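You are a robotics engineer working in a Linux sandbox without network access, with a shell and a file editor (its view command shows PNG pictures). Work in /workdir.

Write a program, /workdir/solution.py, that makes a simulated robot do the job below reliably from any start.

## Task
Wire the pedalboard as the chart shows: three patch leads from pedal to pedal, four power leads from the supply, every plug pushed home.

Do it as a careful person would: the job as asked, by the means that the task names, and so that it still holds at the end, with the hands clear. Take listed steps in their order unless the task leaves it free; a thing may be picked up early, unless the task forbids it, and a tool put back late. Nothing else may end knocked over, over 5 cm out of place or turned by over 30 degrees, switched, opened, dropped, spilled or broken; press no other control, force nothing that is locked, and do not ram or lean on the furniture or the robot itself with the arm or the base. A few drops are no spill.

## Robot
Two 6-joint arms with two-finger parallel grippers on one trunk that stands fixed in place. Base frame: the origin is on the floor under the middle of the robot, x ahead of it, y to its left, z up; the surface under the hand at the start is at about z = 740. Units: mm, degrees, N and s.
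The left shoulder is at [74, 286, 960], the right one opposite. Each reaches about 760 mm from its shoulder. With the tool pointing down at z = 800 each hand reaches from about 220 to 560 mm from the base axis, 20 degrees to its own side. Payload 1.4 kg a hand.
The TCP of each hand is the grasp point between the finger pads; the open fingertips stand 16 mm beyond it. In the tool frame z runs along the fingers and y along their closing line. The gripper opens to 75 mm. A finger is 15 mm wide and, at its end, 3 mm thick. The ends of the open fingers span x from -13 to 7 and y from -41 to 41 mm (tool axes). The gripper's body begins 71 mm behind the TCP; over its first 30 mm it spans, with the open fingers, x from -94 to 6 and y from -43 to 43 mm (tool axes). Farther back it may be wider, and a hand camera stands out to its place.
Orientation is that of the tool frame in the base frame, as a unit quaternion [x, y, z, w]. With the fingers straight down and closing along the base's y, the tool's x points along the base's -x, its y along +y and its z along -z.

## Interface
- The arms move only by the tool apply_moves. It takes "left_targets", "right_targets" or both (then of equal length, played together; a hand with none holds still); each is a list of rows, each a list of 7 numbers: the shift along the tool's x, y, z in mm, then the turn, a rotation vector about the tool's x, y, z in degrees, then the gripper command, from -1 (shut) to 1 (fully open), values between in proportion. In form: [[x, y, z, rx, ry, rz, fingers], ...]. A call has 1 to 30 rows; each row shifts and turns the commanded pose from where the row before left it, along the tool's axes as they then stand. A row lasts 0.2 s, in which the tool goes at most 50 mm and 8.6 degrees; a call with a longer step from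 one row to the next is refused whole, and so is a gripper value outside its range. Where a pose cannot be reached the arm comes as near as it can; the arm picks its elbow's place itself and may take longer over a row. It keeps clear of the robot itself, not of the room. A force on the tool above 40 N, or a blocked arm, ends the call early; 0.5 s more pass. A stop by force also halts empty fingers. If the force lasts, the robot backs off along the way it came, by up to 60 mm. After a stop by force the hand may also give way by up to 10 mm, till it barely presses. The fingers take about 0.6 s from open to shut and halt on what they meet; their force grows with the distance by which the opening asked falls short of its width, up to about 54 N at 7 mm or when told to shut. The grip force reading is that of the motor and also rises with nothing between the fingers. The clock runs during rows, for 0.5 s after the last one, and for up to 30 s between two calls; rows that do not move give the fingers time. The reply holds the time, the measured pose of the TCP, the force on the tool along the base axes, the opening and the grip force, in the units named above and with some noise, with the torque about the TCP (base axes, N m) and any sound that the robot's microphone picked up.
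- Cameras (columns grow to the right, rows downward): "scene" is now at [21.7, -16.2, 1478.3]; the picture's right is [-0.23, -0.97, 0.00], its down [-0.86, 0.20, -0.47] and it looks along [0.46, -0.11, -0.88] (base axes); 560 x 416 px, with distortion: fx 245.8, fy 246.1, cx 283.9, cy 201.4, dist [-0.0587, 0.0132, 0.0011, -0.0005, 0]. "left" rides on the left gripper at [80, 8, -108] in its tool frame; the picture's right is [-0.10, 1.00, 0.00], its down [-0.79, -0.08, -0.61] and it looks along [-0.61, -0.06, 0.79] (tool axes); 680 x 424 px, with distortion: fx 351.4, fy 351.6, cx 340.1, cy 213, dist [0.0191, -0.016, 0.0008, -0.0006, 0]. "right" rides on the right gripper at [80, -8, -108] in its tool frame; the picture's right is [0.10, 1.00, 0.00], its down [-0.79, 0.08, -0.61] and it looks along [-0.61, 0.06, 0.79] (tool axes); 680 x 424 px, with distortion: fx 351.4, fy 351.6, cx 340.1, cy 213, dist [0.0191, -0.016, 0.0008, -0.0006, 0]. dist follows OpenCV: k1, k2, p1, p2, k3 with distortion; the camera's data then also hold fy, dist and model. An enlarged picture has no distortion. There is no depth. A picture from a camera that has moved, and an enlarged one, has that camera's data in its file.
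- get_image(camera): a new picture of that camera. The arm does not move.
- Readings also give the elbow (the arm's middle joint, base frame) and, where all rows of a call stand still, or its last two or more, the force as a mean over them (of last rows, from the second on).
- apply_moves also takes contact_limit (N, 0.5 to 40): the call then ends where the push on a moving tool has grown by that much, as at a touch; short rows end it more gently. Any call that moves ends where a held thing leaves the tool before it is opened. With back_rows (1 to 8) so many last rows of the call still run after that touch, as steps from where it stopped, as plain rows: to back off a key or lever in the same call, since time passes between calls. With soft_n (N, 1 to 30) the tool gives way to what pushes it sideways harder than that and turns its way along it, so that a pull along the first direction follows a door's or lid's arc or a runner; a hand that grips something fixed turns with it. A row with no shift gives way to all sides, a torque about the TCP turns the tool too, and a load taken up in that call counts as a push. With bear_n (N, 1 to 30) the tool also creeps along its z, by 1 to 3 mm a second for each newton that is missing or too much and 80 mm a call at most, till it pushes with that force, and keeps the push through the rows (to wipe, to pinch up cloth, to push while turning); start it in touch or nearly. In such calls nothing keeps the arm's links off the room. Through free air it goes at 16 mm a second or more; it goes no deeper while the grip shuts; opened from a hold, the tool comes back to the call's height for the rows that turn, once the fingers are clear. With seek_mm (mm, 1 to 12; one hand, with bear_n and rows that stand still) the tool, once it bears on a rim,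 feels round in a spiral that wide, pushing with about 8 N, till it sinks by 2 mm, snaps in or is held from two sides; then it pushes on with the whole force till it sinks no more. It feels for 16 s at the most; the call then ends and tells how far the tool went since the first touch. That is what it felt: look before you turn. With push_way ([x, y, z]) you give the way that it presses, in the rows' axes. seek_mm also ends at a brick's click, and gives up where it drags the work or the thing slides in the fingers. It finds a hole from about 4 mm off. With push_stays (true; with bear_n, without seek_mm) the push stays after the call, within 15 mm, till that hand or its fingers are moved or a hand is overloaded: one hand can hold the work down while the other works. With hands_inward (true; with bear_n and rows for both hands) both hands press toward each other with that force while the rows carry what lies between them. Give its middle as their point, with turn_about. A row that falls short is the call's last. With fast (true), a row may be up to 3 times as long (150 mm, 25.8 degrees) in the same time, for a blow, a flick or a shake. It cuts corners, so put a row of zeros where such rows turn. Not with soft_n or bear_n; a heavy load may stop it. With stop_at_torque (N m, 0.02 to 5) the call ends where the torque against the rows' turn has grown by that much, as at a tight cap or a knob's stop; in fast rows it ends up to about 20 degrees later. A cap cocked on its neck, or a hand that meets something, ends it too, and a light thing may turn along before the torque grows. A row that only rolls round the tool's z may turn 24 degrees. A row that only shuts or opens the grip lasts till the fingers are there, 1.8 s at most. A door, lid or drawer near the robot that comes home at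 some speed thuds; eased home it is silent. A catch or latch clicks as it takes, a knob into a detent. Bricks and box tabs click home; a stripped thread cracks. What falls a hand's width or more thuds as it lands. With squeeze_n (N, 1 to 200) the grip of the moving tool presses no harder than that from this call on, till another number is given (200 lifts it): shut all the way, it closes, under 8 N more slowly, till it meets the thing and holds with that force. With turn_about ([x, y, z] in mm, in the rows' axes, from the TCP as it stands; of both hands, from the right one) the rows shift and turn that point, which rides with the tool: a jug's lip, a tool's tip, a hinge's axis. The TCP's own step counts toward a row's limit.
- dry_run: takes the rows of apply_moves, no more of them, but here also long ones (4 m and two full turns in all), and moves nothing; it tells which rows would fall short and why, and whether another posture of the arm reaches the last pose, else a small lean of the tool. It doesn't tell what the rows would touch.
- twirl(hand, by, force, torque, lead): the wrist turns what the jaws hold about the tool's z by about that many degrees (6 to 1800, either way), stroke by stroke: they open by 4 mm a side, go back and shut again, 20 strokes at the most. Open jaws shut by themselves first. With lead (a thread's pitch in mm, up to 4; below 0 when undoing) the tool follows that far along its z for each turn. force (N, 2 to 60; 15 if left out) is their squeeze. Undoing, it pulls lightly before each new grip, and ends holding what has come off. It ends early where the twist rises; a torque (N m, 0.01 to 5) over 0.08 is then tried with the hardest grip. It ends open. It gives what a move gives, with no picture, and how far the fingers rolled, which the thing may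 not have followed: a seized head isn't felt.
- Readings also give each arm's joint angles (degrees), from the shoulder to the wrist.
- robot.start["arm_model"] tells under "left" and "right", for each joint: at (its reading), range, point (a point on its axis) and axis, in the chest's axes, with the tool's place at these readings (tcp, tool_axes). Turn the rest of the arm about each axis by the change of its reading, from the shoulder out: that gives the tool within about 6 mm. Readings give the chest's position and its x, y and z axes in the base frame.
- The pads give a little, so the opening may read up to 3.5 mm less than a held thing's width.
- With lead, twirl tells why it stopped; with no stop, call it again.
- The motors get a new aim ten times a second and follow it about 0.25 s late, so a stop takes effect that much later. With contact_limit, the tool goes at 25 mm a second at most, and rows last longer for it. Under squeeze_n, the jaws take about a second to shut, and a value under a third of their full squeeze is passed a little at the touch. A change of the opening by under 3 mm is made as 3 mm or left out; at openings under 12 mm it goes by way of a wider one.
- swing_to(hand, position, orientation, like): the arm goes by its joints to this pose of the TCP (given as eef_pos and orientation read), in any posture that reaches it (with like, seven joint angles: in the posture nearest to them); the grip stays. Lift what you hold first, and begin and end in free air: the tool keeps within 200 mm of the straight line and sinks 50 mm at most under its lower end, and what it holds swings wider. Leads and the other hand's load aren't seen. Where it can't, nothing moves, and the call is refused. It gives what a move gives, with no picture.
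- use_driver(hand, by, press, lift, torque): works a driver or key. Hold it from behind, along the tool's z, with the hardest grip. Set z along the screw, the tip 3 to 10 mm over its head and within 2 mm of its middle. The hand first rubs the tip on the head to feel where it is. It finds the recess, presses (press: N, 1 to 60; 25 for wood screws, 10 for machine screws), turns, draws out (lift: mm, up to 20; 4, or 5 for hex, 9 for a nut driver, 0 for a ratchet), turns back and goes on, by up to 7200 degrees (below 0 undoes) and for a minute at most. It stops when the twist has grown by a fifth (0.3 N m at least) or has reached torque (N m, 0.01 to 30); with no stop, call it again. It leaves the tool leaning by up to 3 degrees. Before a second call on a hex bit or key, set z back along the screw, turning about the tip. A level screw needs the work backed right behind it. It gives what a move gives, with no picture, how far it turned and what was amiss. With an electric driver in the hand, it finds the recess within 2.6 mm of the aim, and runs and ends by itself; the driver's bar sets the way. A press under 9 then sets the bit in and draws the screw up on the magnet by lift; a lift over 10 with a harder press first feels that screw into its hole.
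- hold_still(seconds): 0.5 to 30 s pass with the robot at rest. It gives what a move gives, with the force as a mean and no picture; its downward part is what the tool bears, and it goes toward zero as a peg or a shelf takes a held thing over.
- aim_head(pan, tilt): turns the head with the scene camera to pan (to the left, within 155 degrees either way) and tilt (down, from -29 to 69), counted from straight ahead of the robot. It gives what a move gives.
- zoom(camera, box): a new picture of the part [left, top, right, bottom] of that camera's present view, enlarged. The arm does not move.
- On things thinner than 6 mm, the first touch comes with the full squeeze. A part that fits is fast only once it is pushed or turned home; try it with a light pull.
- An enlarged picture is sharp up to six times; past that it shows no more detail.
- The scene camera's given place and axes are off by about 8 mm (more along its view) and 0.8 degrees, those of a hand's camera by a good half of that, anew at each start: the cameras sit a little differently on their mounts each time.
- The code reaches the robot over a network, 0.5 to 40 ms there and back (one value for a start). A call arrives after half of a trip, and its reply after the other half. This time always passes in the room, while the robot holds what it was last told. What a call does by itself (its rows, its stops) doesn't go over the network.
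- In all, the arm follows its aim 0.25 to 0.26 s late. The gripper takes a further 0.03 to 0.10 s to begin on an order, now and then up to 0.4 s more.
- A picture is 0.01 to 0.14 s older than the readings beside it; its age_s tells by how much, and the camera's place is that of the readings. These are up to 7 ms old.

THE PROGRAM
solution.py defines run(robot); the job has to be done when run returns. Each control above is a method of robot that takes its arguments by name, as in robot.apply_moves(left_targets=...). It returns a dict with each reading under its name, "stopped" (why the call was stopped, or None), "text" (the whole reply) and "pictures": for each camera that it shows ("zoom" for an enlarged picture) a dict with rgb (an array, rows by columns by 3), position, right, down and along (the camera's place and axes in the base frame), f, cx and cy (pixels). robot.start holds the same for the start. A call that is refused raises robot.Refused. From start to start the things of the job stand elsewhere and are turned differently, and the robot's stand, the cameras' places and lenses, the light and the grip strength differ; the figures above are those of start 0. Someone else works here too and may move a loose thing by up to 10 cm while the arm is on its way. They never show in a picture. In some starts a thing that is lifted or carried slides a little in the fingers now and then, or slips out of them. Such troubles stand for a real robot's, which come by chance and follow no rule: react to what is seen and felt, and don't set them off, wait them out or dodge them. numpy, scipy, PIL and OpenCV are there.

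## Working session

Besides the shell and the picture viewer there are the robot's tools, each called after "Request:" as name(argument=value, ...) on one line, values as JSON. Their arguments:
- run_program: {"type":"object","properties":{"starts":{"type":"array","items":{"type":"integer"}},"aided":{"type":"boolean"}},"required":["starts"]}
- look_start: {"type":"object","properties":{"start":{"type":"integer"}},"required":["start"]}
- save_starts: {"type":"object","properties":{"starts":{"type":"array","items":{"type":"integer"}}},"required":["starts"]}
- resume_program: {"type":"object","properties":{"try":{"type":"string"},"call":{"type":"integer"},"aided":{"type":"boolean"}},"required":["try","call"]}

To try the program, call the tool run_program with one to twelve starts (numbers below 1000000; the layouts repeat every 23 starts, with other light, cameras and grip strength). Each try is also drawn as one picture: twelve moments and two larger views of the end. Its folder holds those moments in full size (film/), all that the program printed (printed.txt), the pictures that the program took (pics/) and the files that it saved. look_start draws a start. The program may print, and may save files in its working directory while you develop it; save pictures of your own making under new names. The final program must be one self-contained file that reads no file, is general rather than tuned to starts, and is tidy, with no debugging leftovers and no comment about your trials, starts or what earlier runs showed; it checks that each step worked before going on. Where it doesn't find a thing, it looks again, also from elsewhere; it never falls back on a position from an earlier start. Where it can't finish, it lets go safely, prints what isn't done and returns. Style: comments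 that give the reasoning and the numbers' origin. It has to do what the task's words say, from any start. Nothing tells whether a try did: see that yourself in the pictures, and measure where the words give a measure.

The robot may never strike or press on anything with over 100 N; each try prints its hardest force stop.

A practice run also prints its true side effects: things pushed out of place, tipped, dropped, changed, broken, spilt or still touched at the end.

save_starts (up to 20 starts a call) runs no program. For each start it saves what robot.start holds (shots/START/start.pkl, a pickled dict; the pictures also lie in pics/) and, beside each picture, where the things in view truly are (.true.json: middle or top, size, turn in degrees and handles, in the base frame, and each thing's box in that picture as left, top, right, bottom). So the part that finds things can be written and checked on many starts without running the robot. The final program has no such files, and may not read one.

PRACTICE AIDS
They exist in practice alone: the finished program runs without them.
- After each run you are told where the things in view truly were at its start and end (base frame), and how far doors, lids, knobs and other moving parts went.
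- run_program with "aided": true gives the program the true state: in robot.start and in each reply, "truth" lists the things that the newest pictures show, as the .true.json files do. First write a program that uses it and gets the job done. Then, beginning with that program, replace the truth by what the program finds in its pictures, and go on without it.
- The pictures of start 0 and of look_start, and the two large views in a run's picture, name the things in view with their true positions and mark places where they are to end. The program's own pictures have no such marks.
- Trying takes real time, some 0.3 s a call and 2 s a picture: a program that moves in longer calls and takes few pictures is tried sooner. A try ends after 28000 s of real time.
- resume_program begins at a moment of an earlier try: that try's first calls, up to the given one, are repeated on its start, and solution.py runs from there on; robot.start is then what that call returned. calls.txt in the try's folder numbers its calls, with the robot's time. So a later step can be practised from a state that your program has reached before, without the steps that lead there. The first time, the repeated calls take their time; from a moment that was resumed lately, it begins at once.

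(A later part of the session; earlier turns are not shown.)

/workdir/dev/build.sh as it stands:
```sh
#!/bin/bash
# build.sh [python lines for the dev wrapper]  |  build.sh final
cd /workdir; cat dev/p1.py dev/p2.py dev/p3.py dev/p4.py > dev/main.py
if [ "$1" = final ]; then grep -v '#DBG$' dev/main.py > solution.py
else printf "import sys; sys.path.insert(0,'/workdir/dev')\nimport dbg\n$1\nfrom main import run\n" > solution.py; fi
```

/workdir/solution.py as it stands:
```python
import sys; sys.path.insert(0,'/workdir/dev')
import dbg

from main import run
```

```bash
cd /workdir; cat dev/p4.py
```

```text
# ---------------------------------------------------------------------------------------------
# Doing it.

class Board:
    """The board's frame: where it stood in the base frame when first seen, and how it has slid since."""

    def __init__(self):
        self.origin, self.axes = np.zeros(3), np.eye(3)
        self.shift, self.turn = np.zeros(3), np.eye(3)

    def from_base(self, p, R):
        return ((p - self.origin) @ self.axes - self.shift) @ self.turn, self.turn.T @ self.axes.T @ R


Hold = namedtuple('Hold', 'kind middle axes')       # a held plug, in the tool's frame


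def body_corners(kind, middle, axes, spare):
    l, w = kind.body / 2 + spare, kind.width / 2 + spare / 2
    return middle + corners((-l, l), (-w, w), (-w, w)) @ axes.T


class Job:
    def __init__(self, robot):
        self.robot, self.board = robot, Board()
        self.arms = [Arm(robot, self.board, name) for name in ('left', 'right')]
        self.seated = {}      # socket: whether its plug is known to be home
        self.misses = []      # (arm, place) of the plugs with which a step failed
        self.head = None      # the scene camera's whole view, in the board's frame

    # Getting to know the board and the arms.

    def park(self, arm):
        """Beside the shoulder, out of the scene camera's view of the table."""
        arm.go(self.board.from_base(np.array([170., 480 * arm.side, 1000]), posture(30. * arm.side)), swing=True)

    def scene(self, X):
        return View(self.robot.zoom(camera='scene', box=self.head.box(X))).at(self.head.p, self.head.R)

    def locate_board(self):
        for pan, tilt in ((0, 62), (0, 55), (15, 60), (-15, 60)):
            self.robot.aim_head(pan=pan, tilt=tilt)
            given = View(self.robot.get_image(camera='scene'))
            origin, axes, share = find_board(given)
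            self.head = given.at((given.p - origin) @ axes, axes.T @ given.R)
            seen, marks, _ = resect(self.scene(corners((-10, 130), (-300, 300), (TABLE, 30))), 8, 1, (32, 10, 3))
            dbg.log('board', share, marks)  #DBG
            if marks >= 12:
                self.head = given.at(seen.p, seen.R)
                axes = given.R @ seen.R.T
                self.board.origin = np.r_[(given.p - axes @ seen.p)[:2], SOCKET_HEIGHT]
                self.board.axes = about(EZ, bearing(axes[:, 0]))
                return
        raise Miss('the pedalboard was not found')

    def calibrate(self, arm):
        """Looks at the board with the wrist turned different ways, which tells the errors apart."""
        pictures, good = [], 0
        for x, y, z, heading, tilt in ((-40, 140, 150, 0, 10), (-120, 200, 70, -55, 25), (-50, 120, 50, 0, 25),
                                       (-130, 60, 70, 55, 25), (-150, 140, 60, 0, 35), (-90, 220, 110, -25, 20),
                                       (-90, 40, 110, 25, 20), (-100, 140, 80, 0, 30)):
            pose = np.array([x, y * arm.side, z], float), posture(heading * arm.side, tilt)
            if arm.solve(*pose)[1] < 8:
                continue
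            arm.go(pose, swing=True)
            good += arm.look()[1] is not None
            pictures.append(arm.wide)
            if good >= 4 and arm.learn_fingertips(pictures):
                break
        self.park(arm)
        if good < 2:
            raise Miss(f'the {arm.name} hand camera did not see the board')

    def follow_board(self, shift, turn):
        turn = about(EZ, turn)
        self.board.shift, self.board.turn = self.board.shift + self.board.turn @ shift, self.board.turn @ turn
        self.head = self.head.at((self.head.p - shift) @ turn, turn.T @ self.head.R)

    def survey(self):
        """The table as it is now: its plan, and the leads that still have a loose end."""
        for _ in range(3):
            views = [self.scene(corners((-310, 16), ys, (TABLE, TOP))) for ys in ((-420, 12), (-12, 420))]
            slid = board_shift(views, 8)
            dbg.log('slid', slid)  #DBG
            if slid and norm(slid[0]) + 4 * abs(slid[1]) < 1:       # 1 degree is 4 mm at the outer sockets
                break
            if slid is None:      # it has been moved far: back to the paint
                given = View(self.robot.get_image(camera='scene'))
                origin, axes, _ = find_board(given)
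                origin, axes = (origin - given.p) @ given.R @ self.head.R.T + self.head.p, self.head.R @ given.R.T @ axes
                slid = origin * [1, 1, 0], bearing(axes[:, 0])
            self.follow_board(*slid)
        plan = Plan([view.at(self.head.p, self.head.R) for view in views], np.array([-320, -430]), np.array([20, 430]))
        leads = []
        for colour, kind in KIND.items():
            lines = [line for line in CHART if line.colour == colour and not set(line[1:]) <= set(self.seated)]
            if not lines:
                continue
            in_sockets = [self.head.drop(np.array([-kind.body / 2, SOCKETS[socket], 0]), plan.HEIGHT) for socket in self.seated]
            plugs = [plug for plug in plan.plugs(colour) if all(norm(plug.middle - place) > 12 for place in in_sockets)]
            found = []
            for socket in (socket for line in lines for socket in line[1:] if socket in self.seated):
                start = self.head.drop(np.array([2 - kind.body - kind.relief, SOCKETS[socket], 0]), plan.HEIGHT)
                steps = plan.follow(colour, start, 180., CABLE[colour] + 45)
                found += [(*plan.join(steps, colour, plug), socket, [plug]) for plug in plugs]
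            for i, plug in enumerate(plugs[:-1]):
                steps = plan.follow(colour, root(kind, plug), plug.heading + 180, CABLE[colour] + 45)
                found += [(*plan.join(steps, colour, other), None, [plug, other]) for other in plugs[i + 1:]]
            # A lead with one end hidden is still a lead, but only for want of a whole one.
            found += [(40 + 30 * (1.2 - plug.score), np.zeros((0, 3)), None, [plug]) for plug in plugs if plug.score > .9]
            taken, loose = [], sum(not set(line) & set(self.seated) for line in lines)
            for cost, course, socket, ends in sorted(found, key=lambda lead: lead[0]):
                if cost < 50 and (socket or loose) and not any(end is other for end in [*ends, socket] if end for other in taken):
                    leads.append(Lead(colour, ends, socket, course))
                    dbg.log(' lead', colour, socket, round(cost), [(p.middle[:2].round(), round(p.heading), round(p.score, 2)) for p in ends])  #DBG
                    taken += [*ends, socket]
                    loose -= socket is None
        dbg.survey(self, plan, leads, views)  #DBG
        return plan, leads

    # Taking a plug and laying it down.

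    def measure(self, arm, kind, middle, axes, spread, turn):
        """The edge fit of a plug that lies or sits near this pose; also the camera's view."""
        p, R = arm.pose()
        view = arm.in_room(arm.zoom((body_corners(kind, middle, axes, 7) - p) @ R))
        return *fit_plug(view, kind, middle, axes, spread, turn), view

    def take(self, colour, plug, grasp):
        arm, kind = grasp.arm, KIND[colour]
        lying = TABLE + kind.width / 2
        p, R = grip_pose(kind, np.r_[plug.middle[:2], lying], plug.heading, *grasp[1:])
        arm.width = opening_for(kind, grasp.skew)
        arm.go((np.r_[p[:2], 70], R), (p + HOVER * EZ, R), swing=True)
        view = arm.look()[0]
        plan = Plan([view], plug.middle - 60, plug.middle + 60)
        near = [other for other in plan.plugs(colour)
                if norm(other.middle - plug.middle) < 15 and abs(wrap(other.heading - plug.heading)) < 25]
        dbg.hover(plan, plug, near)  #DBG
        if not near:
            raise Miss(f'the {colour} plug is no longer there')
        middle, axes, strength, view = self.measure(arm, kind, view.drop(near[0].middle, lying), about(EZ, plug.heading), (2.5, 1.5, 5), (12, 5, 5))
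        dbg.log('  hover', (middle - plug.middle) @ about(EZ, plug.heading), 'z', middle[2] - lying, rotv(about(EZ, -plug.heading) @ axes) / RAD, strength)  #DBG
        if middle[2] < lying + 2:     # it lies on the table, which tells its distance better than its size does
            middle = view.drop(middle, lying)
        return self.close_on(arm, kind, middle, axes, grasp)

    def close_on(self, arm, kind, middle, axes, grasp):
        heading = bearing(axes[:, 0])
        p, R = grip_pose(kind, middle, heading, *grasp[1:])
        q, margin = arm.solve(p, R, arm.q)
        if margin < 1:        # the last joint is at its limit: stay a little more askew
            R = about(EZ, -arm.side * np.sign(q[5]) * (1 - max(margin, -8))) @ R
        arm.send(arm.line(arm.aim, p + 22 * EZ, R))
        arm.settle(p + 15 * EZ, R, 1.5, 2)
        left = arm.settle(p, R, 1.2, 2)
        dbg.log('  down', left @ about(EZ, heading), arm.reply[arm.name + '_force'])  #DBG
        if left[2] < -4.5:
            raise Miss('a finger came down on something')
        arm.grip(0)
        dbg.log('  grip', arm.opening, (arm.pose()[0] - p) @ about(EZ, heading))  #DBG
        if not kind.width - 2.5 < arm.opening < kind.width + 1:       # the pads give about 1 mm
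            raise Miss(f'the fingers closed at {arm.opening:.1f} mm, not on the plug alone')
        p, R = arm.pose()
        along = axes[:, 0] @ R * [1, 0, 1]
        along /= norm(along)
        across = EY * -np.sign(along[0])
        return Hold(kind, (middle - p) @ R * [1, 0, 1], np.array([along, across, np.cross(along, across)]).T)

    def check_hold(self, arm, hold):
        """Measures the plug between the fingers; their flat pads leave it free only in their plane."""
        if arm.opening < hold.kind.width - 2.5:
            raise Miss('the plug has slipped out')
        view = arm.in_tool(arm.zoom(body_corners(*hold, 7)))
        middle, axes, strength = fit_plug(view, *hold, (2, .7, 2), (1.5, 4, .7))
        dbg.log('  hold', (middle - hold.middle) @ hold.axes, rotv(hold.axes.T @ axes) / RAD, strength, 'at', middle @ posture(0.).T, arm.opening)  #DBG
        return Hold(hold.kind, middle, axes)

    def let_go(self, arm, kind):
        arm.grip(kind.width + 9)
        p, R = arm.pose()
        arm.go((p + 20 * EZ, R), (np.r_[p[:2], CARRY + 10], R))

    def lay(self, arm, kind, p, heading):
        """Sets the held plug down with the TCP at p."""
        R = about(EZ, heading - heading_of(arm.pose()[1])) @ arm.pose()[1]
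        arm.go((np.r_[p[:2], CARRY - 25], R), (p + 10 * EZ, R))
        arm.settle(p + EZ, R, 2, 1)
        self.let_go(arm, kind)

    # Putting a plug in.

    @staticmethod
    def aligned(hold):
        """The pin's tip in the tool's frame, and the tool's axes that point the pin into the board."""
        along = posture(0.) @ hold.axes[:, 0]
        return hold.middle + hold.axes[:, 0] * (hold.kind.body / 2 + hold.kind.pin), rotm(np.cross(along, EX)) @ posture(0.)

    def insert(self, arm, hold, socket):
        mouth = SOCKETS[socket] * EY
        tip, R = self.aligned(hold)
        arm.go((mouth + (-12, 0, 22) - R @ tip, R), (mouth - 7 * EX - R @ tip, R))
        # The socket's mouth guides a pin from 2 mm off. The height is the least sure, so after a
        # miss that is tried first.
        for i, (dy, dz) in enumerate(((0, 0), (0, 0), (0, -1.6), (0, 1.6), (1.6, 0), (-1.6, 0), (0, -3.2), (0, 3.2))):
            if i in (0, 1, 4):
                view, seen = arm.look()
                hold = self.check_hold(arm, hold)
                tip, R = self.aligned(hold)
                target = mouth if seen is None else view.p + view.R @ seen.R.T @ (mouth - seen.p)
                dbg.log('  target', target - mouth, 'tilt', rotv(R @ posture(0.).T) / RAD)  #DBG
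            left = arm.settle(target + (-3, dy, dz) - R @ tip, R, .7, 6)
            dbg.log('  pre', i, left)  #DBG
            if self.push(arm, hold, target + (0, dy, dz), socket):
                return
            arm.settle(target + (-6, dy, dz) - R @ tip, R, 2, 2)
        raise Miss(f'the pin did not find {socket}')

    def push(self, arm, hold, mouth, socket):
        """Pushes the plug in, harder and harder, until it snaps home. False if it misses the hole.

        The wrist is so soft that a plain push would tip the plug by 15 degrees and jam it. So each
        joint is aimed beyond its place by just what the wanted force needs, and the hand stays
        straight. The force also bears down by half, for the board slides at a level push of 19 N."""
        kind, (tip, R) = hold.kind, self.aligned(hold)

        def aim(depth, force):
            goal = arm.solve(mouth + depth * EX - R @ tip, R, arm.q)[0]
            points, axes = arm.model(goal)[2:]
            torques = np.cross(axes, mouth + 5 * EX - points) @ (force * np.array([1, 0, -.5])) / 1000
            return goal + torques * (1 / arm.STIFFNESS + arm.FLEX)

        def reached():
            p, Q = arm.pose(pushing=True)
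            dbg.push(force, p + Q @ tip - mouth, rotv(Q @ R.T) / RAD, arm)  #DBG
            return (p + Q @ tip - mouth)[0]

        force, snapped = 0, False
        depth = reached()
        if depth < 0:
            arm.send([arm.nudge(aim(3, 0))] * 2)
            depth = reached()
        force = 1
        for _ in range(50):
            arm.send([aim(depth + 4, force)] * 2)
            before, depth = depth, reached()
            if depth > 3:
                self.seated[socket] = False
            if snapped or depth > kind.pin + 3 or force >= 33 or (force >= 6 and depth < 3):
                break
            snapped = 'snap' in arm.reply['text']
            if depth < before + 1 and not snapped:
                force += 1 if force < 4 else 2
        # Ease off before anything else: the arm is wound up like a spring.
        arm.send([aim(depth, f) for f in np.linspace(force, 0, int(force / 4) + 2)[1:]] + [aim(depth, 0)])
        force = 0  #DBG
        dbg.log('  pushed', socket, snapped, depth, reached())  #DBG
        if socket in self.seated:
            self.seated[socket] = snapped
        return socket in self.seated

    def gap(self, arm, kind, socket):
        """How far the plug in this socket stands off the face, and how well it shows."""
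        home = np.array([-kind.body / 2, SOCKETS[socket], 0])
        middle, axes, strength, view = self.measure(arm, kind, home - EX, np.eye(3), (2.5, .7, 2.5), (10, 2, 1.5))
        dbg.log('  seat', socket, middle - home, view.drop(middle, 0) - home, rotv(axes) / RAD, strength)  #DBG
        return (home - view.drop(middle, 0))[0], strength

    def perform(self, step):
        arm, colour = step.grasp.arm, step.lead.colour
        hold = self.take(colour, step.plug, step.grasp)
        p, R = arm.pose()
        if step.socket is None:
            arm.go((np.r_[p[:2], CARRY - 25], R))
            self.lay(arm, hold.kind, *step.way[0])
            return
        arm.go((p + 25 * EZ, R))
        hold = self.check_hold(arm, hold)
        arm.go((np.r_[p[:2], CARRY], R), *((place, posture(heading)) for place, heading in step.way))
        self.insert(arm, hold, step.socket)
        self.let_go(arm, hold.kind)
        arm.look()
        self.gap(arm, hold.kind, step.socket)
        print(f'{colour} plug in {step.socket}')

    def recover(self, arm):
        """After a miss: lays down what the hand holds, and lifts it clear."""
        p, R = arm.pose()
        if arm.width == 0 and arm.opening > 3 and p[2] > TABLE + 28:
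            arm.go((np.r_[min(p[0], STAGE), p[1:]], R), (np.r_[min(p[0], STAGE), p[1], max(p[2], 20)], R))
            self.lay(arm, PATCH, np.array([min(p[0], -140), p[1], TABLE + 18]), heading_of(R))
        else:
            self.let_go(arm, PATCH)

    def wire(self):
        for arm in self.arms:
            self.park(arm)
        self.locate_board()
        for arm in self.arms:
            self.calibrate(arm)
        self.work()

    def work(self):
        for _ in range(30):
            dbg.checkpoint(self)  #DBG
            if len(self.seated) == 2 * len(CHART):
                return
            plan, leads = self.survey()
            steps = Planner(self.arms, plan, leads, self.seated, self.misses).steps()
            if not steps:
                raise Miss('no loose plug can be taken')
            step = steps[0]
            dbg.step(self, steps)  #DBG
            try:
                self.perform(step)
            except Miss as why:
                print(f'{step.lead.colour} plug: {why}')
                self.misses.append((step.grasp.arm, step.plug.middle))
                self.recover(step.grasp.arm)
            self.park(step.grasp.arm)


def run(robot):
    job = Job(robot)
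    job = dbg.begin(job)  #DBG
    try:
        job.wire()
    except Miss as why:
        print(f'Stopped: {why}')
    open_sockets = [socket for line in CHART for socket in line[1:] if not job.seated.get(socket)]
    print('Not done: ' + ', '.join(open_sockets) if open_sockets else 'All seven leads are in.')
    dbg.end(job)  #DBG
```

View /workdir/start0/pics/000_scene.png

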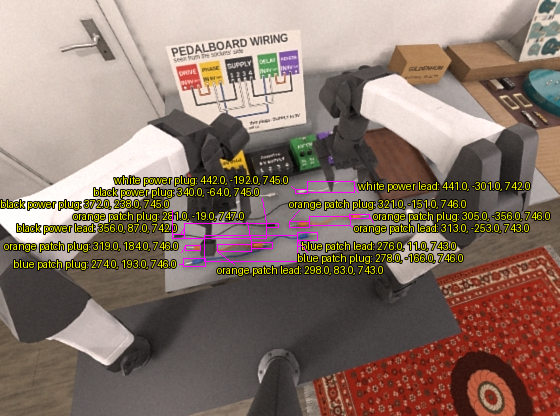

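```bash
cd /workdir; dev/build.sh "dbg.STOP=4"; cat solution.py
```

```text
import sys; sys.path.insert(0,'/workdir/dev')
import dbg
dbg.STOP=4
from main import run
```

Request:
run_program(starts=[0])

```text
start 0: the program ran to its end; ended at 295 s after 242 calls; force stops 1, the hardest at 40 N; side effects: pb patch c a is still touched; picture: runs/024_start0/film.png
truly, at the start (base frame, mm): orange patch lead middle [298.0, 83.0, 743.0]; orange patch plug middle [319.0, 184.0, 746.0], turned -54.0 degrees; orange patch plug middle [281.0, -19.0, 747.0], turned 136.0 degrees; orange patch lead middle [313.0, -253.0, 743.0]; orange patch plug middle [321.0, -151.0, 746.0], turned -164.0 degrees; orange patch plug middle [305.0, -356.0, 746.0], turned -164.0 degrees; blue patch lead middle [276.0, 11.0, 743.0]; blue patch plug middle [274.0, 193.0, 746.0], turned 168.0 degrees; blue patch plug middle [278.0, -166.0, 746.0], turned -165.0 degrees; black power lead middle [356.0, 87.0, 742.0]; black power plug middle [372.0, 238.0, 745.0], turned -176.0 degrees; black power plug middle [340.0, -64.0, 745.0], turned -176.0 degrees; white power lead middle [441.0, -301.0, 742.0]; white power plug middle [442.0, -192.0, 745.0], turned -167.0 degrees; white power plug middle [440.0, -410.0, 745.0], turned -169.0 degrees; white power lead middle [459.0, 19.0, 742.0]
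truly, at the end (base frame, mm): orange patch lead middle [425.0, 76.0, 774.0]; orange patch plug middle [478.0, 96.0, 781.0], turned -81.0 degrees; orange patch plug middle [500.0, 52.0, 781.0], turned -127.0 degrees; orange patch lead middle [315.0, -308.0, 743.0]; orange patch plug middle [225.0, -261.0, 747.0], turned 57.0 degrees; blue patch lead middle [341.0, -68.0, 755.0]; blue patch plug middle [491.0, -10.0, 781.0], turned 101.0 degrees; blue patch plug middle [265.0, -216.0, 747.0], turned 174.0 degrees; black power lead middle [356.0, 87.0, 742.0]; black power plug middle [372.0, 238.0, 745.0], turned -176.0 degrees; black power plug middle [340.0, -64.0, 745.0], turned -176.0 degrees; white power plug middle [442.0, -192.0, 745.0], turned -167.0 degrees; white power lead middle [459.0, 19.0, 742.0]; white power plug middle [466.0, 128.0, 745.0], turned -170.0 degrees; white power plug middle [453.0, -90.0, 745.0], turned -172.0 degrees; black power lead middle [391.0, -79.0, 742.0]
orange plug in PHASE IN
orange plug in DRIVE OUT
orange plug: stopped in row 2 (right hand): the arm was blocked; the commanded pose is now the measured one
blue plug: stopped in row 2 (right hand): the force on the tool passed its limit at 40 N (the readings are from after the stop); the commanded pose is now the measured one
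Stopped: the right arm did not get where it was sent
Not done: DRIVE OUT, PHASE OUT, DELAY IN, DELAY OUT, REVERB IN, DRIVE 9V, supply 1, PHASE 9V, supply 2, supply 3, DELAY 9V, supply 4, REVERB 9V
calls 242 real 415
```

```bash
cd /workdir/runs/024_start0; ls | head -80; cat log.txt
```

```text
calls.txt
ck023.pkl
ck074.pkl
ck144.pkl
ck193.pkl
d001_survey.pkl
d002_hover.pkl
d003_fit.pkl
d004_fit.pkl
d005_fit.pkl
d006_fit.pkl
d007_survey.pkl
d008_hover.pkl
d009_fit.pkl
d010_fit.pkl
d011_fit.pkl
d012_fit.pkl
d013_fit.pkl
d014_survey.pkl
d015_hover.pkl
d016_fit.pkl
d017_fit.pkl
d018_fit.pkl
d019_survey.pkl
d020_hover.pkl
d021_fit.pkl
d022_fit.pkl
d023_fit.pkl
film
film.png
log.txt
pics
plan01.png
plan02.png
plan03.png
plan04.png
printed.txt
solution.py
board 0.90 53
  look left 27 [-4.6 7.1 -3.5] [-0.1 -5.1 -3.7] res [-0.3 0.0 -0.5]
  look left 29 [2.0 4.8 -3.0] [0.3 0.0 -0.0] res [-0.1 0.0 -0.3]
  look left 24 [1.3 1.6 -0.2] [-0.1 -0.2 0.0] res [0.1 0.1 -0.3]
  look left 31 [-0.5 -0.5 0.7] [-0.0 0.0 0.0] res [-0.2 -0.2 0.3]
  tips left [-1.5 -3.5 -0.8 -3.0] [-0.4 -0.2 0.2 0.1] [-0.5 -1.4 5.9] [-1.6 -1.1 5.2] [0.2 0.2 0.4]
  look right 38 [-6.6 21.3 1.9] [-2.5 -0.5 1.7] res [-0.0 0.0 -0.0]
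  look right 28 [-3.4 0.2 1.0] [0.2 0.7 0.1] res [0.1 0.0 0.2]
  look right 29 [0.6 -0.3 0.6] [-0.1 0.0 -0.1] res [0.2 -0.1 0.5]
  look right 22 [1.6 0.1 -0.3] [-0.3 -0.2 -0.0] res [0.6 0.2 0.3]
  tips right [4.8 -6.8 -10.0 -24.2] [2.1 2.8 -1.3 -2.5] [-1.7 6.2 1.6] [-2.9 7.7 -10.5] [0.2 0.2 0.4]
== round 1 call 23 t 43.70 real 36.66
slid ([0.1 -0.1 0.0] -0.01)
 lead orange None 2 (([-216.0 -222.0] -97 1.17) ([-193.0 -38.0] 82 1.16))
 lead orange None 2 (([-179.0 299.0] 74 1.17) ([-222.0 119.0] -102 1.14))
 lead blue None 6 (([-234.0 -29.0] -92 1.18) ([-221.0 310.0] 87 1.03))
 lead white None 2 (([-57.0 29.0] -96 1.17) ([-32.0 246.0] 82 1.17))
 lead white None 3 (([-73.0 -74.0] 86 1.18) ([-86.0 -293.0] -92 1.12))
 lead black None 3 (([-112.0 194.0] 87 1.10) ([-124.0 -111.0] -91 1.02))
 lead black None 7 (([-168.0 59.0] -96 1.06) ([-121.0 361.0] 80 0.89))
   <d001>
 step 3.41 orange [-222.5 119.1] -101.54 left (0.00 0.00 2.50) PHASE IN (0 [-178.7 240.3 0.0] 133.63)
    or 4.19 orange [-179.2 299.2] 74.25 left (-8.00 0.00 0.00) DRIVE OUT (6 [-191.1 204.2 0.0] -134.36)
    or 4.20 orange [-179.2 299.2] 74.25 right (0.00 0.00 0.00) DRIVE OUT (6 [-191.1 204.2 0.0] -134.36)
  look left 9 [0.8 0.6 0.5] [-0.1 -0.2 0.1] res [0.3 0.4 0.3]
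  near (([-2.8 -5.8] 0.45 0.98))
   <d002>
   <d003>
  hover [1.8 -1.2 0.8] z -0.16 [2.3 0.3 -0.1] 2.14
  down [-0.1 -0.1 -0.6] (-0.10 -0.10 0.70)
  grip 11.70 [-0.0 0.4 0.2]
   <d004>
  hold [0.3 -0.6 -0.2] [1.5 -0.7 0.1] 2.18 at [9.4 -0.6 -13.7] 11.70
  look left 15 [-0.1 -0.4 -0.2] [-0.1 0.0 -0.1] res [-0.1 -0.2 -0.2]
   <d005>
  hold [-0.6 0.9 0.7] [-0.1 -0.4 -0.4] 2.08 at [8.8 0.3 -12.9] 11.70
  target [0.1 0.6 0.2] tilt [0.0 0.8 0.4]
  pre 0 [-0.6 1.2 -0.5]
    F 0 [-2.4 -1.4 0.8] [-0.3 -0.3 -0.1] [-0.8 -0.4 -0.3]
    F 0 [0.8 1.3 -1.7] [-0.1 0.3 -0.1] [-4.2 3.4 0.9]
    F 1 [3.8 -0.7 0.3] [-0.2 0.0 -0.1] [-0.8 0.3 -0.6]
    F 1 [6.6 -0.6 0.1] [-0.2 -0.2 0.0] [-1.4 0.5 -0.8]
    F 1 [9.6 -0.9 0.3] [-0.3 -0.3 0.1] [-0.8 1.2 0.0]
    F 1 [11.5 -0.5 -0.2] [-0.0 -0.1 0.1] [-1.8 1.2 1.1]
    F 1 [11.6 -0.5 -0.2] [0.2 0.2 0.1] [-3.7 0.7 0.2]
    F 2 [11.7 -0.3 -0.4] [0.3 0.2 -0.0] [-2.2 0.3 1.4]
    F 3 [13.1 -0.1 -0.5] [0.1 0.2 0.0] [-4.0 0.1 1.7]
    F 3 [13.4 -0.2 -0.5] [0.2 0.4 -0.0] [-7.7 3.5 3.5]
    F 4 [15.9 -0.3 -0.4] [0.0 0.2 0.1] [-4.9 -0.1 1.8]
    F 4 [18.5 -0.3 -0.3] [0.1 0.1 -0.1] [-2.4 -0.5 1.3]
    F 4 [19.0 -0.5 -0.4] [0.2 0.2 -0.3] [-6.7 0.8 2.1]
    F 6 [20.1 -0.5 -0.4] [0.3 0.4 -0.1] [-2.4 -2.3 2.7]
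    F 6 [19.9 -0.5 -0.9] [0.4 0.5 -0.1] [-5.2 -0.8 3.5]
    F 8 [20.3 -0.6 -1.1] [0.4 0.4 -0.3] [-6.4 -1.4 3.8]
    F 10 [20.9 -0.4 -1.3] [0.3 0.5 -0.2] [-9.6 -0.5 7.0]
    F 12 [20.9 -0.7 -1.5] [0.2 0.5 -0.3] [-12.4 -0.7 6.2]
    F 14 [21.0 -0.9 -1.7] [0.1 0.5 -0.3] [-15.1 0.1 9.0]
    F 16 [20.9 -1.4 -1.7] [0.2 0.7 -0.3] [-11.9 -3.0 9.0]
    F 18 [21.0 -0.9 -2.2] [0.1 0.8 -0.2] [-16.8 -0.9 10.5]
    F 20 [21.0 -1.2 -2.3] [0.0 0.8 -0.3] [-18.7 -3.1 10.1]
    F 22 [21.3 -1.0 -2.7] [-0.1 1.0 -0.2] [-22.1 -1.3 10.7]
  ! (heard: snap)
    F 24 [31.0 -1.0 -0.5] [-0.7 -1.2 0.4] [-19.8 -0.9 8.5]
    F 24 [32.3 -0.7 -1.9] [0.4 -0.1 -0.1] [-27.7 0.2 11.1]
    F 0 [32.3 0.6 0.4] [0.7 -0.5 -0.1] [2.2 -2.2 -0.4]
  pushed PHASE IN True 32.26 32.27
  look left 23 [-0.8 -0.9 -0.1] [-0.0 0.1 -0.2] res [-0.6 -0.6 -0.1]
   <d006>
  seat PHASE IN [1.0 1.2 0.4] [1.5 1.1 -0.0] [0.7 0.3 0.4] 2.10
== round 2 call 74 t 103.00 real 126.98
slid ([0.1 -0.1 0.0] -0.02)
 lead orange None 2 (([-216.0 -222.0] -97 1.16) ([-193.0 -38.0] 82 1.16))
 lead orange PHASE IN 3 (([-179.0 231.0] 147 1.05))
 lead blue None 3 (([-234.0 -29.0] -92 1.18) ([-221.0 310.0] 87 1.01))
 lead white None 2 (([-73.0 -74.0] 86 1.18) ([-86.0 -293.0] -92 1.13))
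 lead white None 4 (([-57.0 29.0] -96 1.17) ([-33.0 246.0] 82 1.17))
 lead black None 9 (([-124.0 -111.0] -90 1.03) ([-112.0 194.0] 87 0.83))
 lead black None 13 (([-168.0 59.0] -96 1.06) ([-121.0 361.0] 80 0.90))
   <d007>
 step 2.14 orange [-178.5 230.7] 146.88 right (0.00 0.00 2.50) DRIVE OUT 
  no marks right 0
  near (([0.6 0.6] -2.34 1.15))
   <d008>
   <d009>
  hover [-6.9 -0.7 3.7] z 2.74 [-8.3 8.7 -1.8] 1.90
  down [-0.5 -0.3 1.3] (3.50 3.60 -0.30)
  grip 11.20 [0.9 0.9 -2.2]
   <d010>
  hold [0.6 2.3 -0.4] [1.4 -0.5 0.1] 1.37 at [8.6 2.3 -11.5] 11.20
  look right 9 [-1.2 3.5 0.2] [-0.1 0.1 0.2] res [0.1 1.2 0.1]
   <d011>
  hold [0.6 1.4 0.2] [-2.5 -0.4 -0.3] 1.63 at [9.3 3.7 -11.3] 11.20
  target [-0.1 -1.8 0.1] tilt [-0.0 -7.7 0.2]
  pre 0 [0.3 -1.2 -0.5]
    F 0 [-3.4 1.5 0.4] [0.1 0.1 0.2] [-1.0 -0.9 0.2]
    F 0 [0.4 0.7 -3.1] [-0.1 0.6 0.3] [-3.0 -2.7 -1.3]
    F 1 [0.1 0.8 -3.3] [-0.4 0.9 0.4] [-2.7 -1.2 0.3]
    F 2 [0.2 0.8 -4.7] [-0.2 0.7 0.4] [-0.7 1.5 0.5]
    F 3 [0.3 0.7 -4.6] [-0.2 0.8 0.4] [-3.2 0.1 0.3]
    F 4 [0.5 0.6 -4.7] [-0.2 0.8 0.4] [-3.2 0.6 0.9]
    F 6 [0.7 0.4 -5.5] [-0.1 0.9 0.4] [-4.5 0.1 0.6]
    F 0 [-1.1 -2.0 -8.0] [-0.4 1.0 -0.0] [1.3 0.9 0.1]
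  pushed DRIVE OUT False 0.67 -1.14
  look right 11 [0.8 0.3 -0.6] [-0.2 0.1 0.1] res [0.4 0.2 -0.2]
   <d012>
  hold [0.6 -0.5 -0.1] [-2.6 -1.9 -0.6] 2.21 at [9.9 3.2 -11.4] 11.10
  target [-0.3 -0.4 0.5] tilt [0.0 -5.9 0.7]
  pre 1 [0.8 -0.5 0.4]
    F 0 [-4.0 0.5 -0.6] [-0.1 0.2 0.0] [0.1 0.0 -0.1]
    F 0 [0.1 0.3 -2.7] [0.1 0.5 0.3] [-4.1 -3.0 -0.5]
    F 1 [2.2 -0.7 -1.8] [0.1 0.3 0.1] [-1.6 -1.3 -1.1]
    F 1 [3.9 0.8 -1.2] [0.2 0.1 0.1] [-1.4 -1.4 0.6]
    F 1 [6.8 0.8 -0.3] [0.2 0.1 -0.0] [-3.0 -2.9 0.4]
    F 1 [10.6 0.8 -0.4] [0.3 -0.2 -0.2] [-2.2 -1.9 0.1]
    F 1 [11.6 0.7 -0.8] [0.1 0.0 0.0] [-2.4 -1.6 0.1]
    F 2 [11.8 0.7 -1.4] [0.1 0.1 0.1] [-3.9 -0.8 1.3]
    F 3 [11.8 0.6 -1.7] [-0.1 0.2 0.2] [-3.2 1.1 0.7]
    F 4 [11.8 0.4 -1.6] [-0.1 0.3 0.2] [-5.1 -0.7 0.0]
    F 6 [12.7 0.5 -3.2] [-0.1 0.5 0.2] [-5.4 0.4 1.7]
    F 8 [12.8 0.2 -3.7] [-0.2 0.7 0.2] [-8.8 -1.4 3.9]
    F 10 [12.9 0.1 -4.0] [-0.2 0.8 0.2] [-9.2 1.3 4.4]
    F 12 [13.1 -0.3 -4.5] [-0.2 0.9 0.2] [-10.3 1.3 6.0]
    F 14 [13.2 -0.2 -5.0] [0.1 0.8 0.3] [-11.5 1.7 6.9]
    F 16 [13.2 -0.7 -5.4] [0.1 1.0 0.2] [-15.9 -1.9 6.5]
    F 18 [13.5 -1.1 -5.7] [-0.0 1.1 0.2] [-18.2 -2.0 8.4]
    F 20 [13.7 -1.5 -6.1] [0.2 1.1 0.2] [-17.5 1.7 9.9]
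    F 22 [13.6 -1.8 -6.1] [0.1 1.2 0.2] [-20.7 -1.4 9.1]
    F 24 [13.6 -2.0 -6.6] [0.1 1.3 0.2] [-22.8 -1.4 11.8]
    F 26 [13.8 -2.4 -6.8] [0.1 1.3 0.1] [-22.8 1.6 14.2]
    F 28 [13.9 -2.7 -7.4] [0.1 1.5 0.1] [-26.7 -1.9 13.9]
    F 30 [14.0 -3.1 -7.7] [0.0 1.5 0.1] [-28.0 -2.1 14.8]
    F 32 [14.3 -3.4 -7.9] [0.1 1.7 0.1] [-28.8 0.7 16.1]
    F 34 [14.3 -3.6 -8.1] [-0.1 1.7 0.0] [-27.3 2.0 18.2]
    F 0 [13.8 -0.5 -3.1] [-0.0 0.4 0.4] [1.1 1.0 0.5]
  pushed DRIVE OUT False 14.35 13.82
  look right 16 [-0.3 1.0 -0.4] [-0.1 0.2 0.2] res [-0.1 0.7 0.0]
   <d013>
  seat DRIVE OUT [-6.1 -0.4 0.7] [-5.0 -0.4 0.0] [-5.8 1.1 -1.0] 1.45
== round 3 call 144 t 184.80 real 240.92
slid ([0.1 -0.1 0.0] -0.02)
 lead orange None 2 (([-216.0 -222.0] -97 1.17) ([-193.0 -38.0] 82 1.16))
 lead blue None 3 (([-234.0 -29.0] -92 1.18) ([-221.0 310.0] 87 1.02))
 lead white None 2 (([-73.0 -74.0] 86 1.18) ([-86.0 -293.0] -92 1.12))
 lead white None 5 (([-57.0 29.0] -96 1.18) ([-33.0 246.0] 82 1.16))
 lead black None 3 (([-112.0 194.0] 87 1.13) ([-124.0 -111.0] -90 1.03))
 lead black None 7 (([-168.0 60.0] -96 1.04) ([-121.0 361.0] 80 0.90))
   <d014>
 step 5.87 orange [-216.2 -221.7] -96.66 right (0.00 0.00 0.00) REVERB IN (5 [-171.9 -125.9 0.0] 137.35)
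    or 8.48 blue [-221.1 310.3] 87.27 right (0.00 0.00 0.00) PHASE OUT (0 [-233.6 -4.6 0.0] -91.11)
    or 8.63 orange [-192.6 -37.5] 81.81 right (0.00 0.00 0.00) REVERB IN (4 [-150.6 -150.5 0.0] -232.81)
  no marks right 0
  near (([1.0 3.1] -0.93 1.16))
   <d015>
   <d016>
  hover [-5.0 0.7 -2.5] z -3.48 [0.9 -0.0 -0.5] 2.20
  down [-0.3 2.0 1.2] (-0.10 -0.50 -0.50)
  grip 11.60 [0.6 -1.0 -1.1]
   <d017>
  hold [3.7 3.0 -3.0] [0.2 0.6 -2.4] 2.22 at [12.1 3.0 -12.6] 11.60
  look right 16 [0.8 -0.0 0.7] [-0.1 -0.1 -0.2] res [0.4 0.1 0.6]
   <d018>
  hold [2.1 -0.3 1.2] [0.1 -2.0 -0.9] 2.19 at [14.2 2.7 -11.4] 11.60
  target [-0.4 0.7 -0.7] tilt [0.0 1.4 3.3]
  pre 0 [0.6 0.4 0.6]
    F 0 [-3.7 -0.6 -0.9] [-0.2 0.2 -0.1] [0.3 0.2 0.0]
    F 0 [-1.0 -0.2 -2.4] [0.1 0.3 -0.3] [-1.7 1.1 0.1]
    F 1 [3.0 -0.8 0.5] [-0.0 -0.3 -0.2] [0.5 1.0 0.5]
    F 1 [3.9 -0.5 -0.3] [0.0 -0.2 -0.3] [-2.2 0.9 -0.9]
    F 2 [9.1 -0.4 1.5] [-0.0 -0.5 -0.1] [-1.3 0.0 -0.5]
    F 2 [11.4 0.5 0.9] [0.1 0.0 0.0] [-2.5 -1.3 1.5]
    F 2 [11.7 0.3 -0.7] [0.1 0.3 0.0] [-4.1 -0.2 -0.6]
    F 3 [12.0 0.4 -0.8] [0.2 0.5 0.1] [0.6 -0.3 1.0]
    F 4 [12.0 0.2 -1.0] [0.2 0.4 -0.0] [-4.1 0.0 0.3]
    F 6 [12.0 0.8 -2.0] [0.1 0.6 -0.0] [-6.6 -0.1 2.7]
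    F 8 [12.0 0.9 -3.0] [0.2 0.8 0.0] [-6.7 -0.7 3.0]
    F 10 [12.4 1.2 -3.2] [0.3 0.9 0.0] [-5.1 -2.1 3.0]
    F 12 [12.2 1.0 -3.8] [0.3 1.0 0.0] [-11.7 0.0 5.2]
    F 14 [12.1 1.1 -3.7] [0.3 1.0 0.0] [-12.7 -1.2 7.5]
    F 16 [11.9 1.1 -3.9] [0.2 0.9 0.0] [-13.2 0.0 9.3]
    F 18 [12.0 1.2 -3.7] [0.3 0.9 0.1] [-17.4 0.7 7.7]
    F 20 [12.1 1.3 -3.8] [0.3 0.9 0.0] [-19.0 0.3 9.0]
    F 22 [11.7 1.6 -4.0] [0.3 0.9 0.0] [-18.7 -0.8 10.5]
    F 24 [11.5 1.8 -4.1] [0.4 1.0 0.1] [-20.2 0.2 9.3]
    F 26 [11.8 1.7 -4.1] [0.3 0.9 0.1] [-21.5 -0.4 13.2]
    F 28 [11.8 1.9 -4.2] [0.4 1.0 0.1] [-23.0 0.5 11.7]
  ! (stops so far: 1 stopped in row 2 (right hand): the arm was blocked; the commanded pose is now the measured one)
  ! (stops so far: 1)
  ! (stops so far: 1)
  ! (stops so far: 1)
  ! (stops so far: 1)
  ! (stops so far: 1)
  ! (stops so far: 1)
== round 4 call 193 t 241.80 real 326.70
slid ([0.2 -0.1 0.0] -0.01)
 lead blue None 3 (([-234.0 -29.0] -92 1.18) ([-221.0 310.0] 87 1.02))
 lead white None 3 (([-73.0 -74.0] 86 1.18) ([-86.0 -293.0] -92 1.12))
 lead white None 5 (([-57.0 29.0] -96 1.17) ([-33.0 246.0] 81 1.16))
 lead black None 3 (([-112.0 194.0] 88 1.14) ([-124.0 -111.0] -90 1.03))
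 lead black None 7 (([-168.0 59.0] -96 1.06) ([-121.0 361.0] 80 0.90))
   <d019>
 step 8.48 blue [-221.2 310.4] 87.07 right (0.00 0.00 0.00) PHASE OUT (0 [-233.7 -4.6 0.0] -91.01)
    or 10.02 blue [-234.3 -29.4] -91.98 left (0.00 0.00 0.00) PHASE OUT (0 [-222.7 284.8 0.0] 86.42)
    or 12.02 blue [-221.2 310.4] 87.07 right (0.00 0.00 0.00) DELAY IN (0 [-233.7 -4.6 0.0] -91.01)
  ! (stops so far: 1)
  no marks right 0
  near (([3.4 1.3] 0.71 1.03))
   <d020>
   <d021>
  hover [-2.9 -3.3 0.1] z -0.85 [-0.2 1.6 0.3] 1.90
  ! (stops so far: 1)
  ! (stops so far: 1)
  ! (stops so far: 1)
  ! (stops so far: 1)
  ! (stops so far: 1)
  down [-0.6 2.7 0.9] (-0.40 -0.60 0.00)
  ! (stops so far: 1)
  grip 11.60 [1.3 -3.2 -0.8]
  ! (stops so far: 1)
   <d022>
  hold [2.2 1.1 -0.6] [1.1 -0.9 -2.2] 1.86 at [9.9 1.1 -10.6] 11.60
  ! (stops so far: 1)
  ! (stops so far: 1)
  look right 20 [0.3 0.5 0.2] [-0.0 -0.1 0.0] res [0.2 0.3 0.1]
   <d023>
  hold [0.3 2.1 -0.4] [2.8 0.0 -0.8] 2.33 at [10.3 3.2 -11.0] 11.60
  target [-0.3 -0.3 -0.3] tilt [0.0 -1.2 3.1]
  ! (stops so far: 1)
  ! (stops so far: 1)
  ! (stops so far: 1)
  ! (stops so far: 1)
  ! (stops so far: 1)
  ! (stops so far: 1)
  pre 0 [-2.0 -1.4 -0.2]
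    F 0 [-0.3 1.6 1.8] [0.1 -1.5 0.2] [-0.3 -1.0 -0.3]
  ! (stops so far: 1)
    F 0 [3.4 0.1 0.5] [-0.3 -1.1 0.5] [-1.2 -1.3 -0.1]
  ! (stops so far: 1)
    F 1 [7.9 0.1 0.7] [-0.4 -1.2 0.2] [-4.6 -3.2 -0.5]
  ! (stops so far: 1)
    F 1 [11.6 -0.3 1.3] [-0.6 -1.0 0.2] [-3.0 -0.5 0.0]
  ! (stops so far: 1)
    F 1 [12.5 0.0 1.5] [-0.8 -0.7 0.4] [-1.8 -0.3 0.7]
  ! (stops so far: 1)
    F 2 [13.1 -0.4 1.0] [-0.7 -0.6 0.6] [-3.3 0.9 0.7]
  ! (stops so far: 1)
    F 3 [14.9 -0.2 0.8] [-0.5 -0.7 0.5] [-4.0 -1.6 1.2]
  ! (stops so far: 1)
    F 3 [17.7 0.2 0.7] [-0.5 -0.8 0.4] [-5.4 -1.6 1.3]
  ! (stops so far: 1)
    F 3 [18.7 -0.2 0.7] [-0.6 -0.7 0.5] [-5.0 -1.3 0.8]
  ! (stops so far: 1)
    F 4 [19.7 -0.2 -0.5] [-0.8 -0.1 0.5] [-6.9 -0.5 0.9]
  ! (stops so far: 1)
    F 6 [19.6 -0.3 -0.8] [-0.8 -0.1 0.6] [-7.9 -1.2 3.4]
  ! (stops so far: 1)
    F 8 [19.5 -0.7 -0.8] [-0.6 -0.0 0.5] [-9.0 -1.3 4.1]
  ! (stops so far: 1)
    F 10 [19.4 -0.5 -1.3] [-0.6 0.1 0.5] [-12.5 -2.2 5.3]
  ! (stops so far: 1)
    F 12 [19.5 -0.2 -1.2] [-0.5 0.1 0.6] [-12.2 0.1 6.0]
  ! (stops so far: 1)
    F 14 [19.5 -0.4 -1.6] [-0.5 0.1 0.5] [-13.4 -1.3 8.6]
  ! (stops so far: 1)
    F 16 [19.3 -0.8 -2.2] [-0.4 0.2 0.5] [-16.6 -1.4 9.3]
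  ! (stops so far: 1)
    F 18 [19.6 -1.2 -2.2] [-0.4 0.2 0.5] [-18.3 -0.5 9.7]
  ! (stops so far: 1)
    F 20 [19.5 -1.4 -2.5] [-0.4 0.3 0.5] [-19.1 -0.4 10.6]
  ! (stops so far: 1)
    F 22 [19.7 -1.0 -2.6] [-0.3 0.3 0.5] [-20.6 -0.7 12.6]
  ! (stops so far: 1)
    F 24 [19.5 -1.4 -3.0] [-0.3 0.4 0.4] [-23.8 -1.4 11.9]
  ! (stops so far: 1)
    F 26 [19.4 -1.6 -3.4] [-0.2 0.5 0.5] [-26.2 -1.7 12.0]
  ! (stops so far: 1)
    F 28 [19.5 -1.8 -3.4] [-0.2 0.5 0.5] [-27.0 -2.2 13.7]
  ! (stops so far: 1)
    F 30 [19.5 -1.8 -3.9] [-0.3 0.7 0.5] [-29.1 -2.8 16.3]
  ! (stops so far: 1)
    F 32 [19.6 -2.1 -4.0] [-0.3 0.7 0.4] [-31.6 -2.1 15.1]
  ! (stops so far: 2, the hardest at 40 N stopped in row 2 (right hand): the force on the tool passed its limit at 40 N (the readings are from after the stop); the commanded pose is now the measured one)
  ! (stops so far: 2, the hardest at 40 N)
  short [0.9 -3.0 0.1 9.2 -3.1 0.1] t: 294.5
left_eef_pos: [189.5, 458.1, 996.2]
left_orientation: [-0.29, 0.926, 0.042, 0.239]
left_force: [-0.5, 0.5, 0.3]
left_ft_torque: [-0.01, -0.01, -0.02]
left_gripper_width: 21.8
left_gripper_force: 0.0
left_joint angles: [-57.6, -29.1, 0.0, 123.8, 60.6, 76.3, -19.8]
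left_elbow: [2.1, 208.0, 11
END calls 242 t 295.30 real 414.57 cpu 18.80
```

View /workdir/runs/024_start0/film.png

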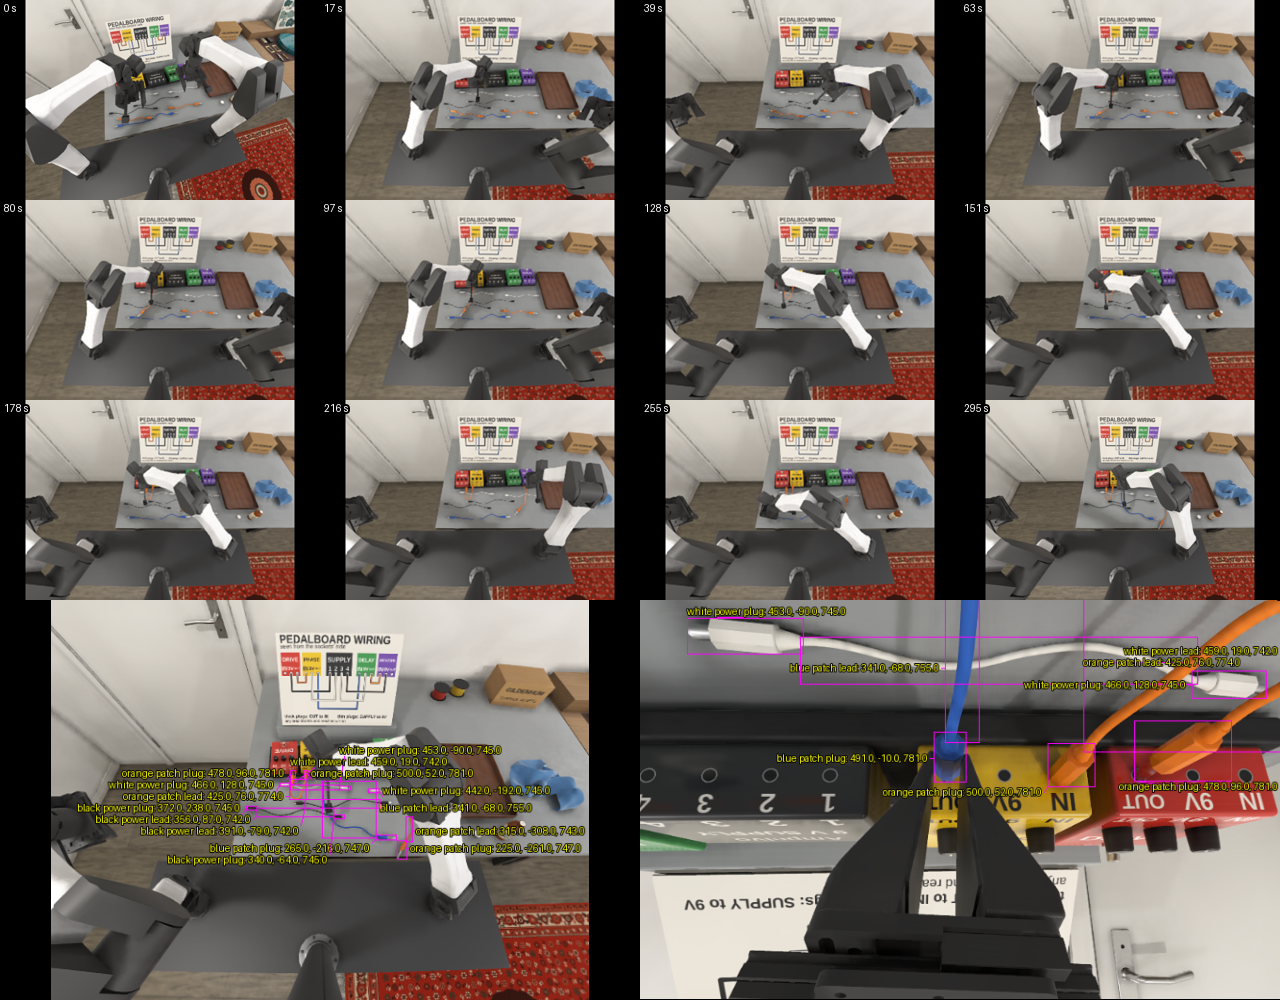

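```bash
cd /workdir/runs/024_start0; ls pics | head -40; head -30 calls.txt; cat ../../dev/off.py; cat ../../dev/mont.py; grep -n "def draw" -A14 ../../dev/edge.py
```

```text
000_left.json
000_left.png
000_right.json
000_right.png
000_scene.json
000_scene.png
005_scene.json
005_scene.png
006_zoom.json
006_zoom.png
008_left.json
008_left.png
011_left.json
011_left.png
013_left.json
013_left.png
015_left.json
015_left.png
019_right.json
019_right.png
022_right.json
022_right.png
024_right.json
024_right.png
027_right.json
027_right.png
029_zoom.json
029_zoom.png
030_zoom.json
030_zoom.png
033_left.json
033_left.png
034_zoom.json
034_zoom.png
041_zoom.json
041_zoom.png
045_left.json
045_left.png
046_zoom.json
046_zoom.png
1 4.6 s apply_moves
2 7.9 s apply_moves
3 9.1 s aim_head
4 9.1 s get_image
5 9.3 s zoom
6 13.8 s apply_moves
7 13.9 s get_image
8 17.2 s apply_moves
9 17.2 s get_image
10 19.3 s apply_moves
11 19.3 s get_image
12 21.6 s apply_moves
13 21.6 s get_image
14 25.6 s apply_moves
15 29.0 s apply_moves
16 29.0 s get_image
17 32.5 s apply_moves
18 32.5 s get_image
19 35.8 s apply_moves
20 35.9 s get_image
21 39.1 s apply_moves
22 39.2 s get_image
23 43.7 s apply_moves
24 43.7 s zoom
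25 43.8 s zoom
26 51.7 s apply_moves
27 51.8 s get_image
28 51.9 s zoom
29 53.0 s apply_moves
30 54.2 s apply_moves
import sys,os; os.environ['OMP_NUM_THREADS']=os.environ['OPENBLAS_NUM_THREADS']='1'
sys.path.insert(0,'/workdir/dev')
import pickle,glob,time,numpy as np,cv2,dbg,main
from main import *
from mont import mont
class Fake:
    Refused=Exception
    def __init__(s,n): s.start=pickle.load(open(f'/workdir/shots/{n}/start.pkl','rb'))
def oldview(v):
    w=View.__new__(View); w.rgb,w.size,w.f,w.centre,w.dist,w.p,w.R=v.rgb,v.size,v.f,v.c,v.dist,v.p,v.R; return w
def oldjob(n):
    b,wide,vs,_=pickle.load(open(glob.glob(f'/workdir/runs/02[01]_start{n}/scene.pkl')[0],'rb'))
    job=Job(Fake(n)); job.board.origin,job.board.axes=b; job.head=oldview(wide); it=iter([oldview(v) for v in vs]*3)
    job.scene=lambda X:next(it)
    return job
import sys, cv2, numpy as np
def mont(files, cols, out, scale=1.0, crop=None, labels=None):
    ims=[]
    for i,f in enumerate(files):
        im=cv2.imread(f) if isinstance(f,str) else f
        if crop: im=im[crop[1]:crop[3],crop[0]:crop[2]]
        if scale!=1: im=cv2.resize(im,None,fx=scale,fy=scale,interpolation=cv2.INTER_CUBIC if scale>1 else cv2.INTER_AREA)
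        im=im.copy()
        lab=labels[i] if labels else (f[-34:] if isinstance(f,str) else str(i))
        cv2.putText(im,lab,(3,12),0,0.42,(0,0,0),3);cv2.putText(im,lab,(3,12),0,0.42,(0,255,255),1)
        ims.append(im)
    h=max(i.shape[0] for i in ims); w=max(i.shape[1] for i in ims)
    rows=(len(ims)+cols-1)//cols
    M=np.zeros((rows*h,cols*w,3),np.uint8)
    for i,im in enumerate(ims):
        M[i//cols*h:i//cols*h+im.shape[0],i%cols*w:i%cols*w+im.shape[1]]=im
    cv2.imwrite(out,M)
if __name__=='__main__':
    mont(sys.argv[4:],int(sys.argv[2]),sys.argv[1],float(sys.argv[3]))
55:def draw(view,k,p,R,im=None,col=(0,255,0)):
56-    ends,faces=prism(k); im=view.rgb[...,::-1].copy() if im is None else im
57-    seen=(np.einsum('ei,efi->ef',(view.p-p)@R-ends[:,0],faces)>0).any(-1)
58-    for a,b in view.project(p+ends@R.T)[seen]:
59-        for t in np.linspace(0,1,max(2,int(np.linalg.norm(a-b)/7))):
60-            x,y=np.round(a+t*(b-a)).astype(int)
61-            if 0<=x<im.shape[1] and 0<=y<im.shape[0]: im[y,x]=col
62-    return im
```

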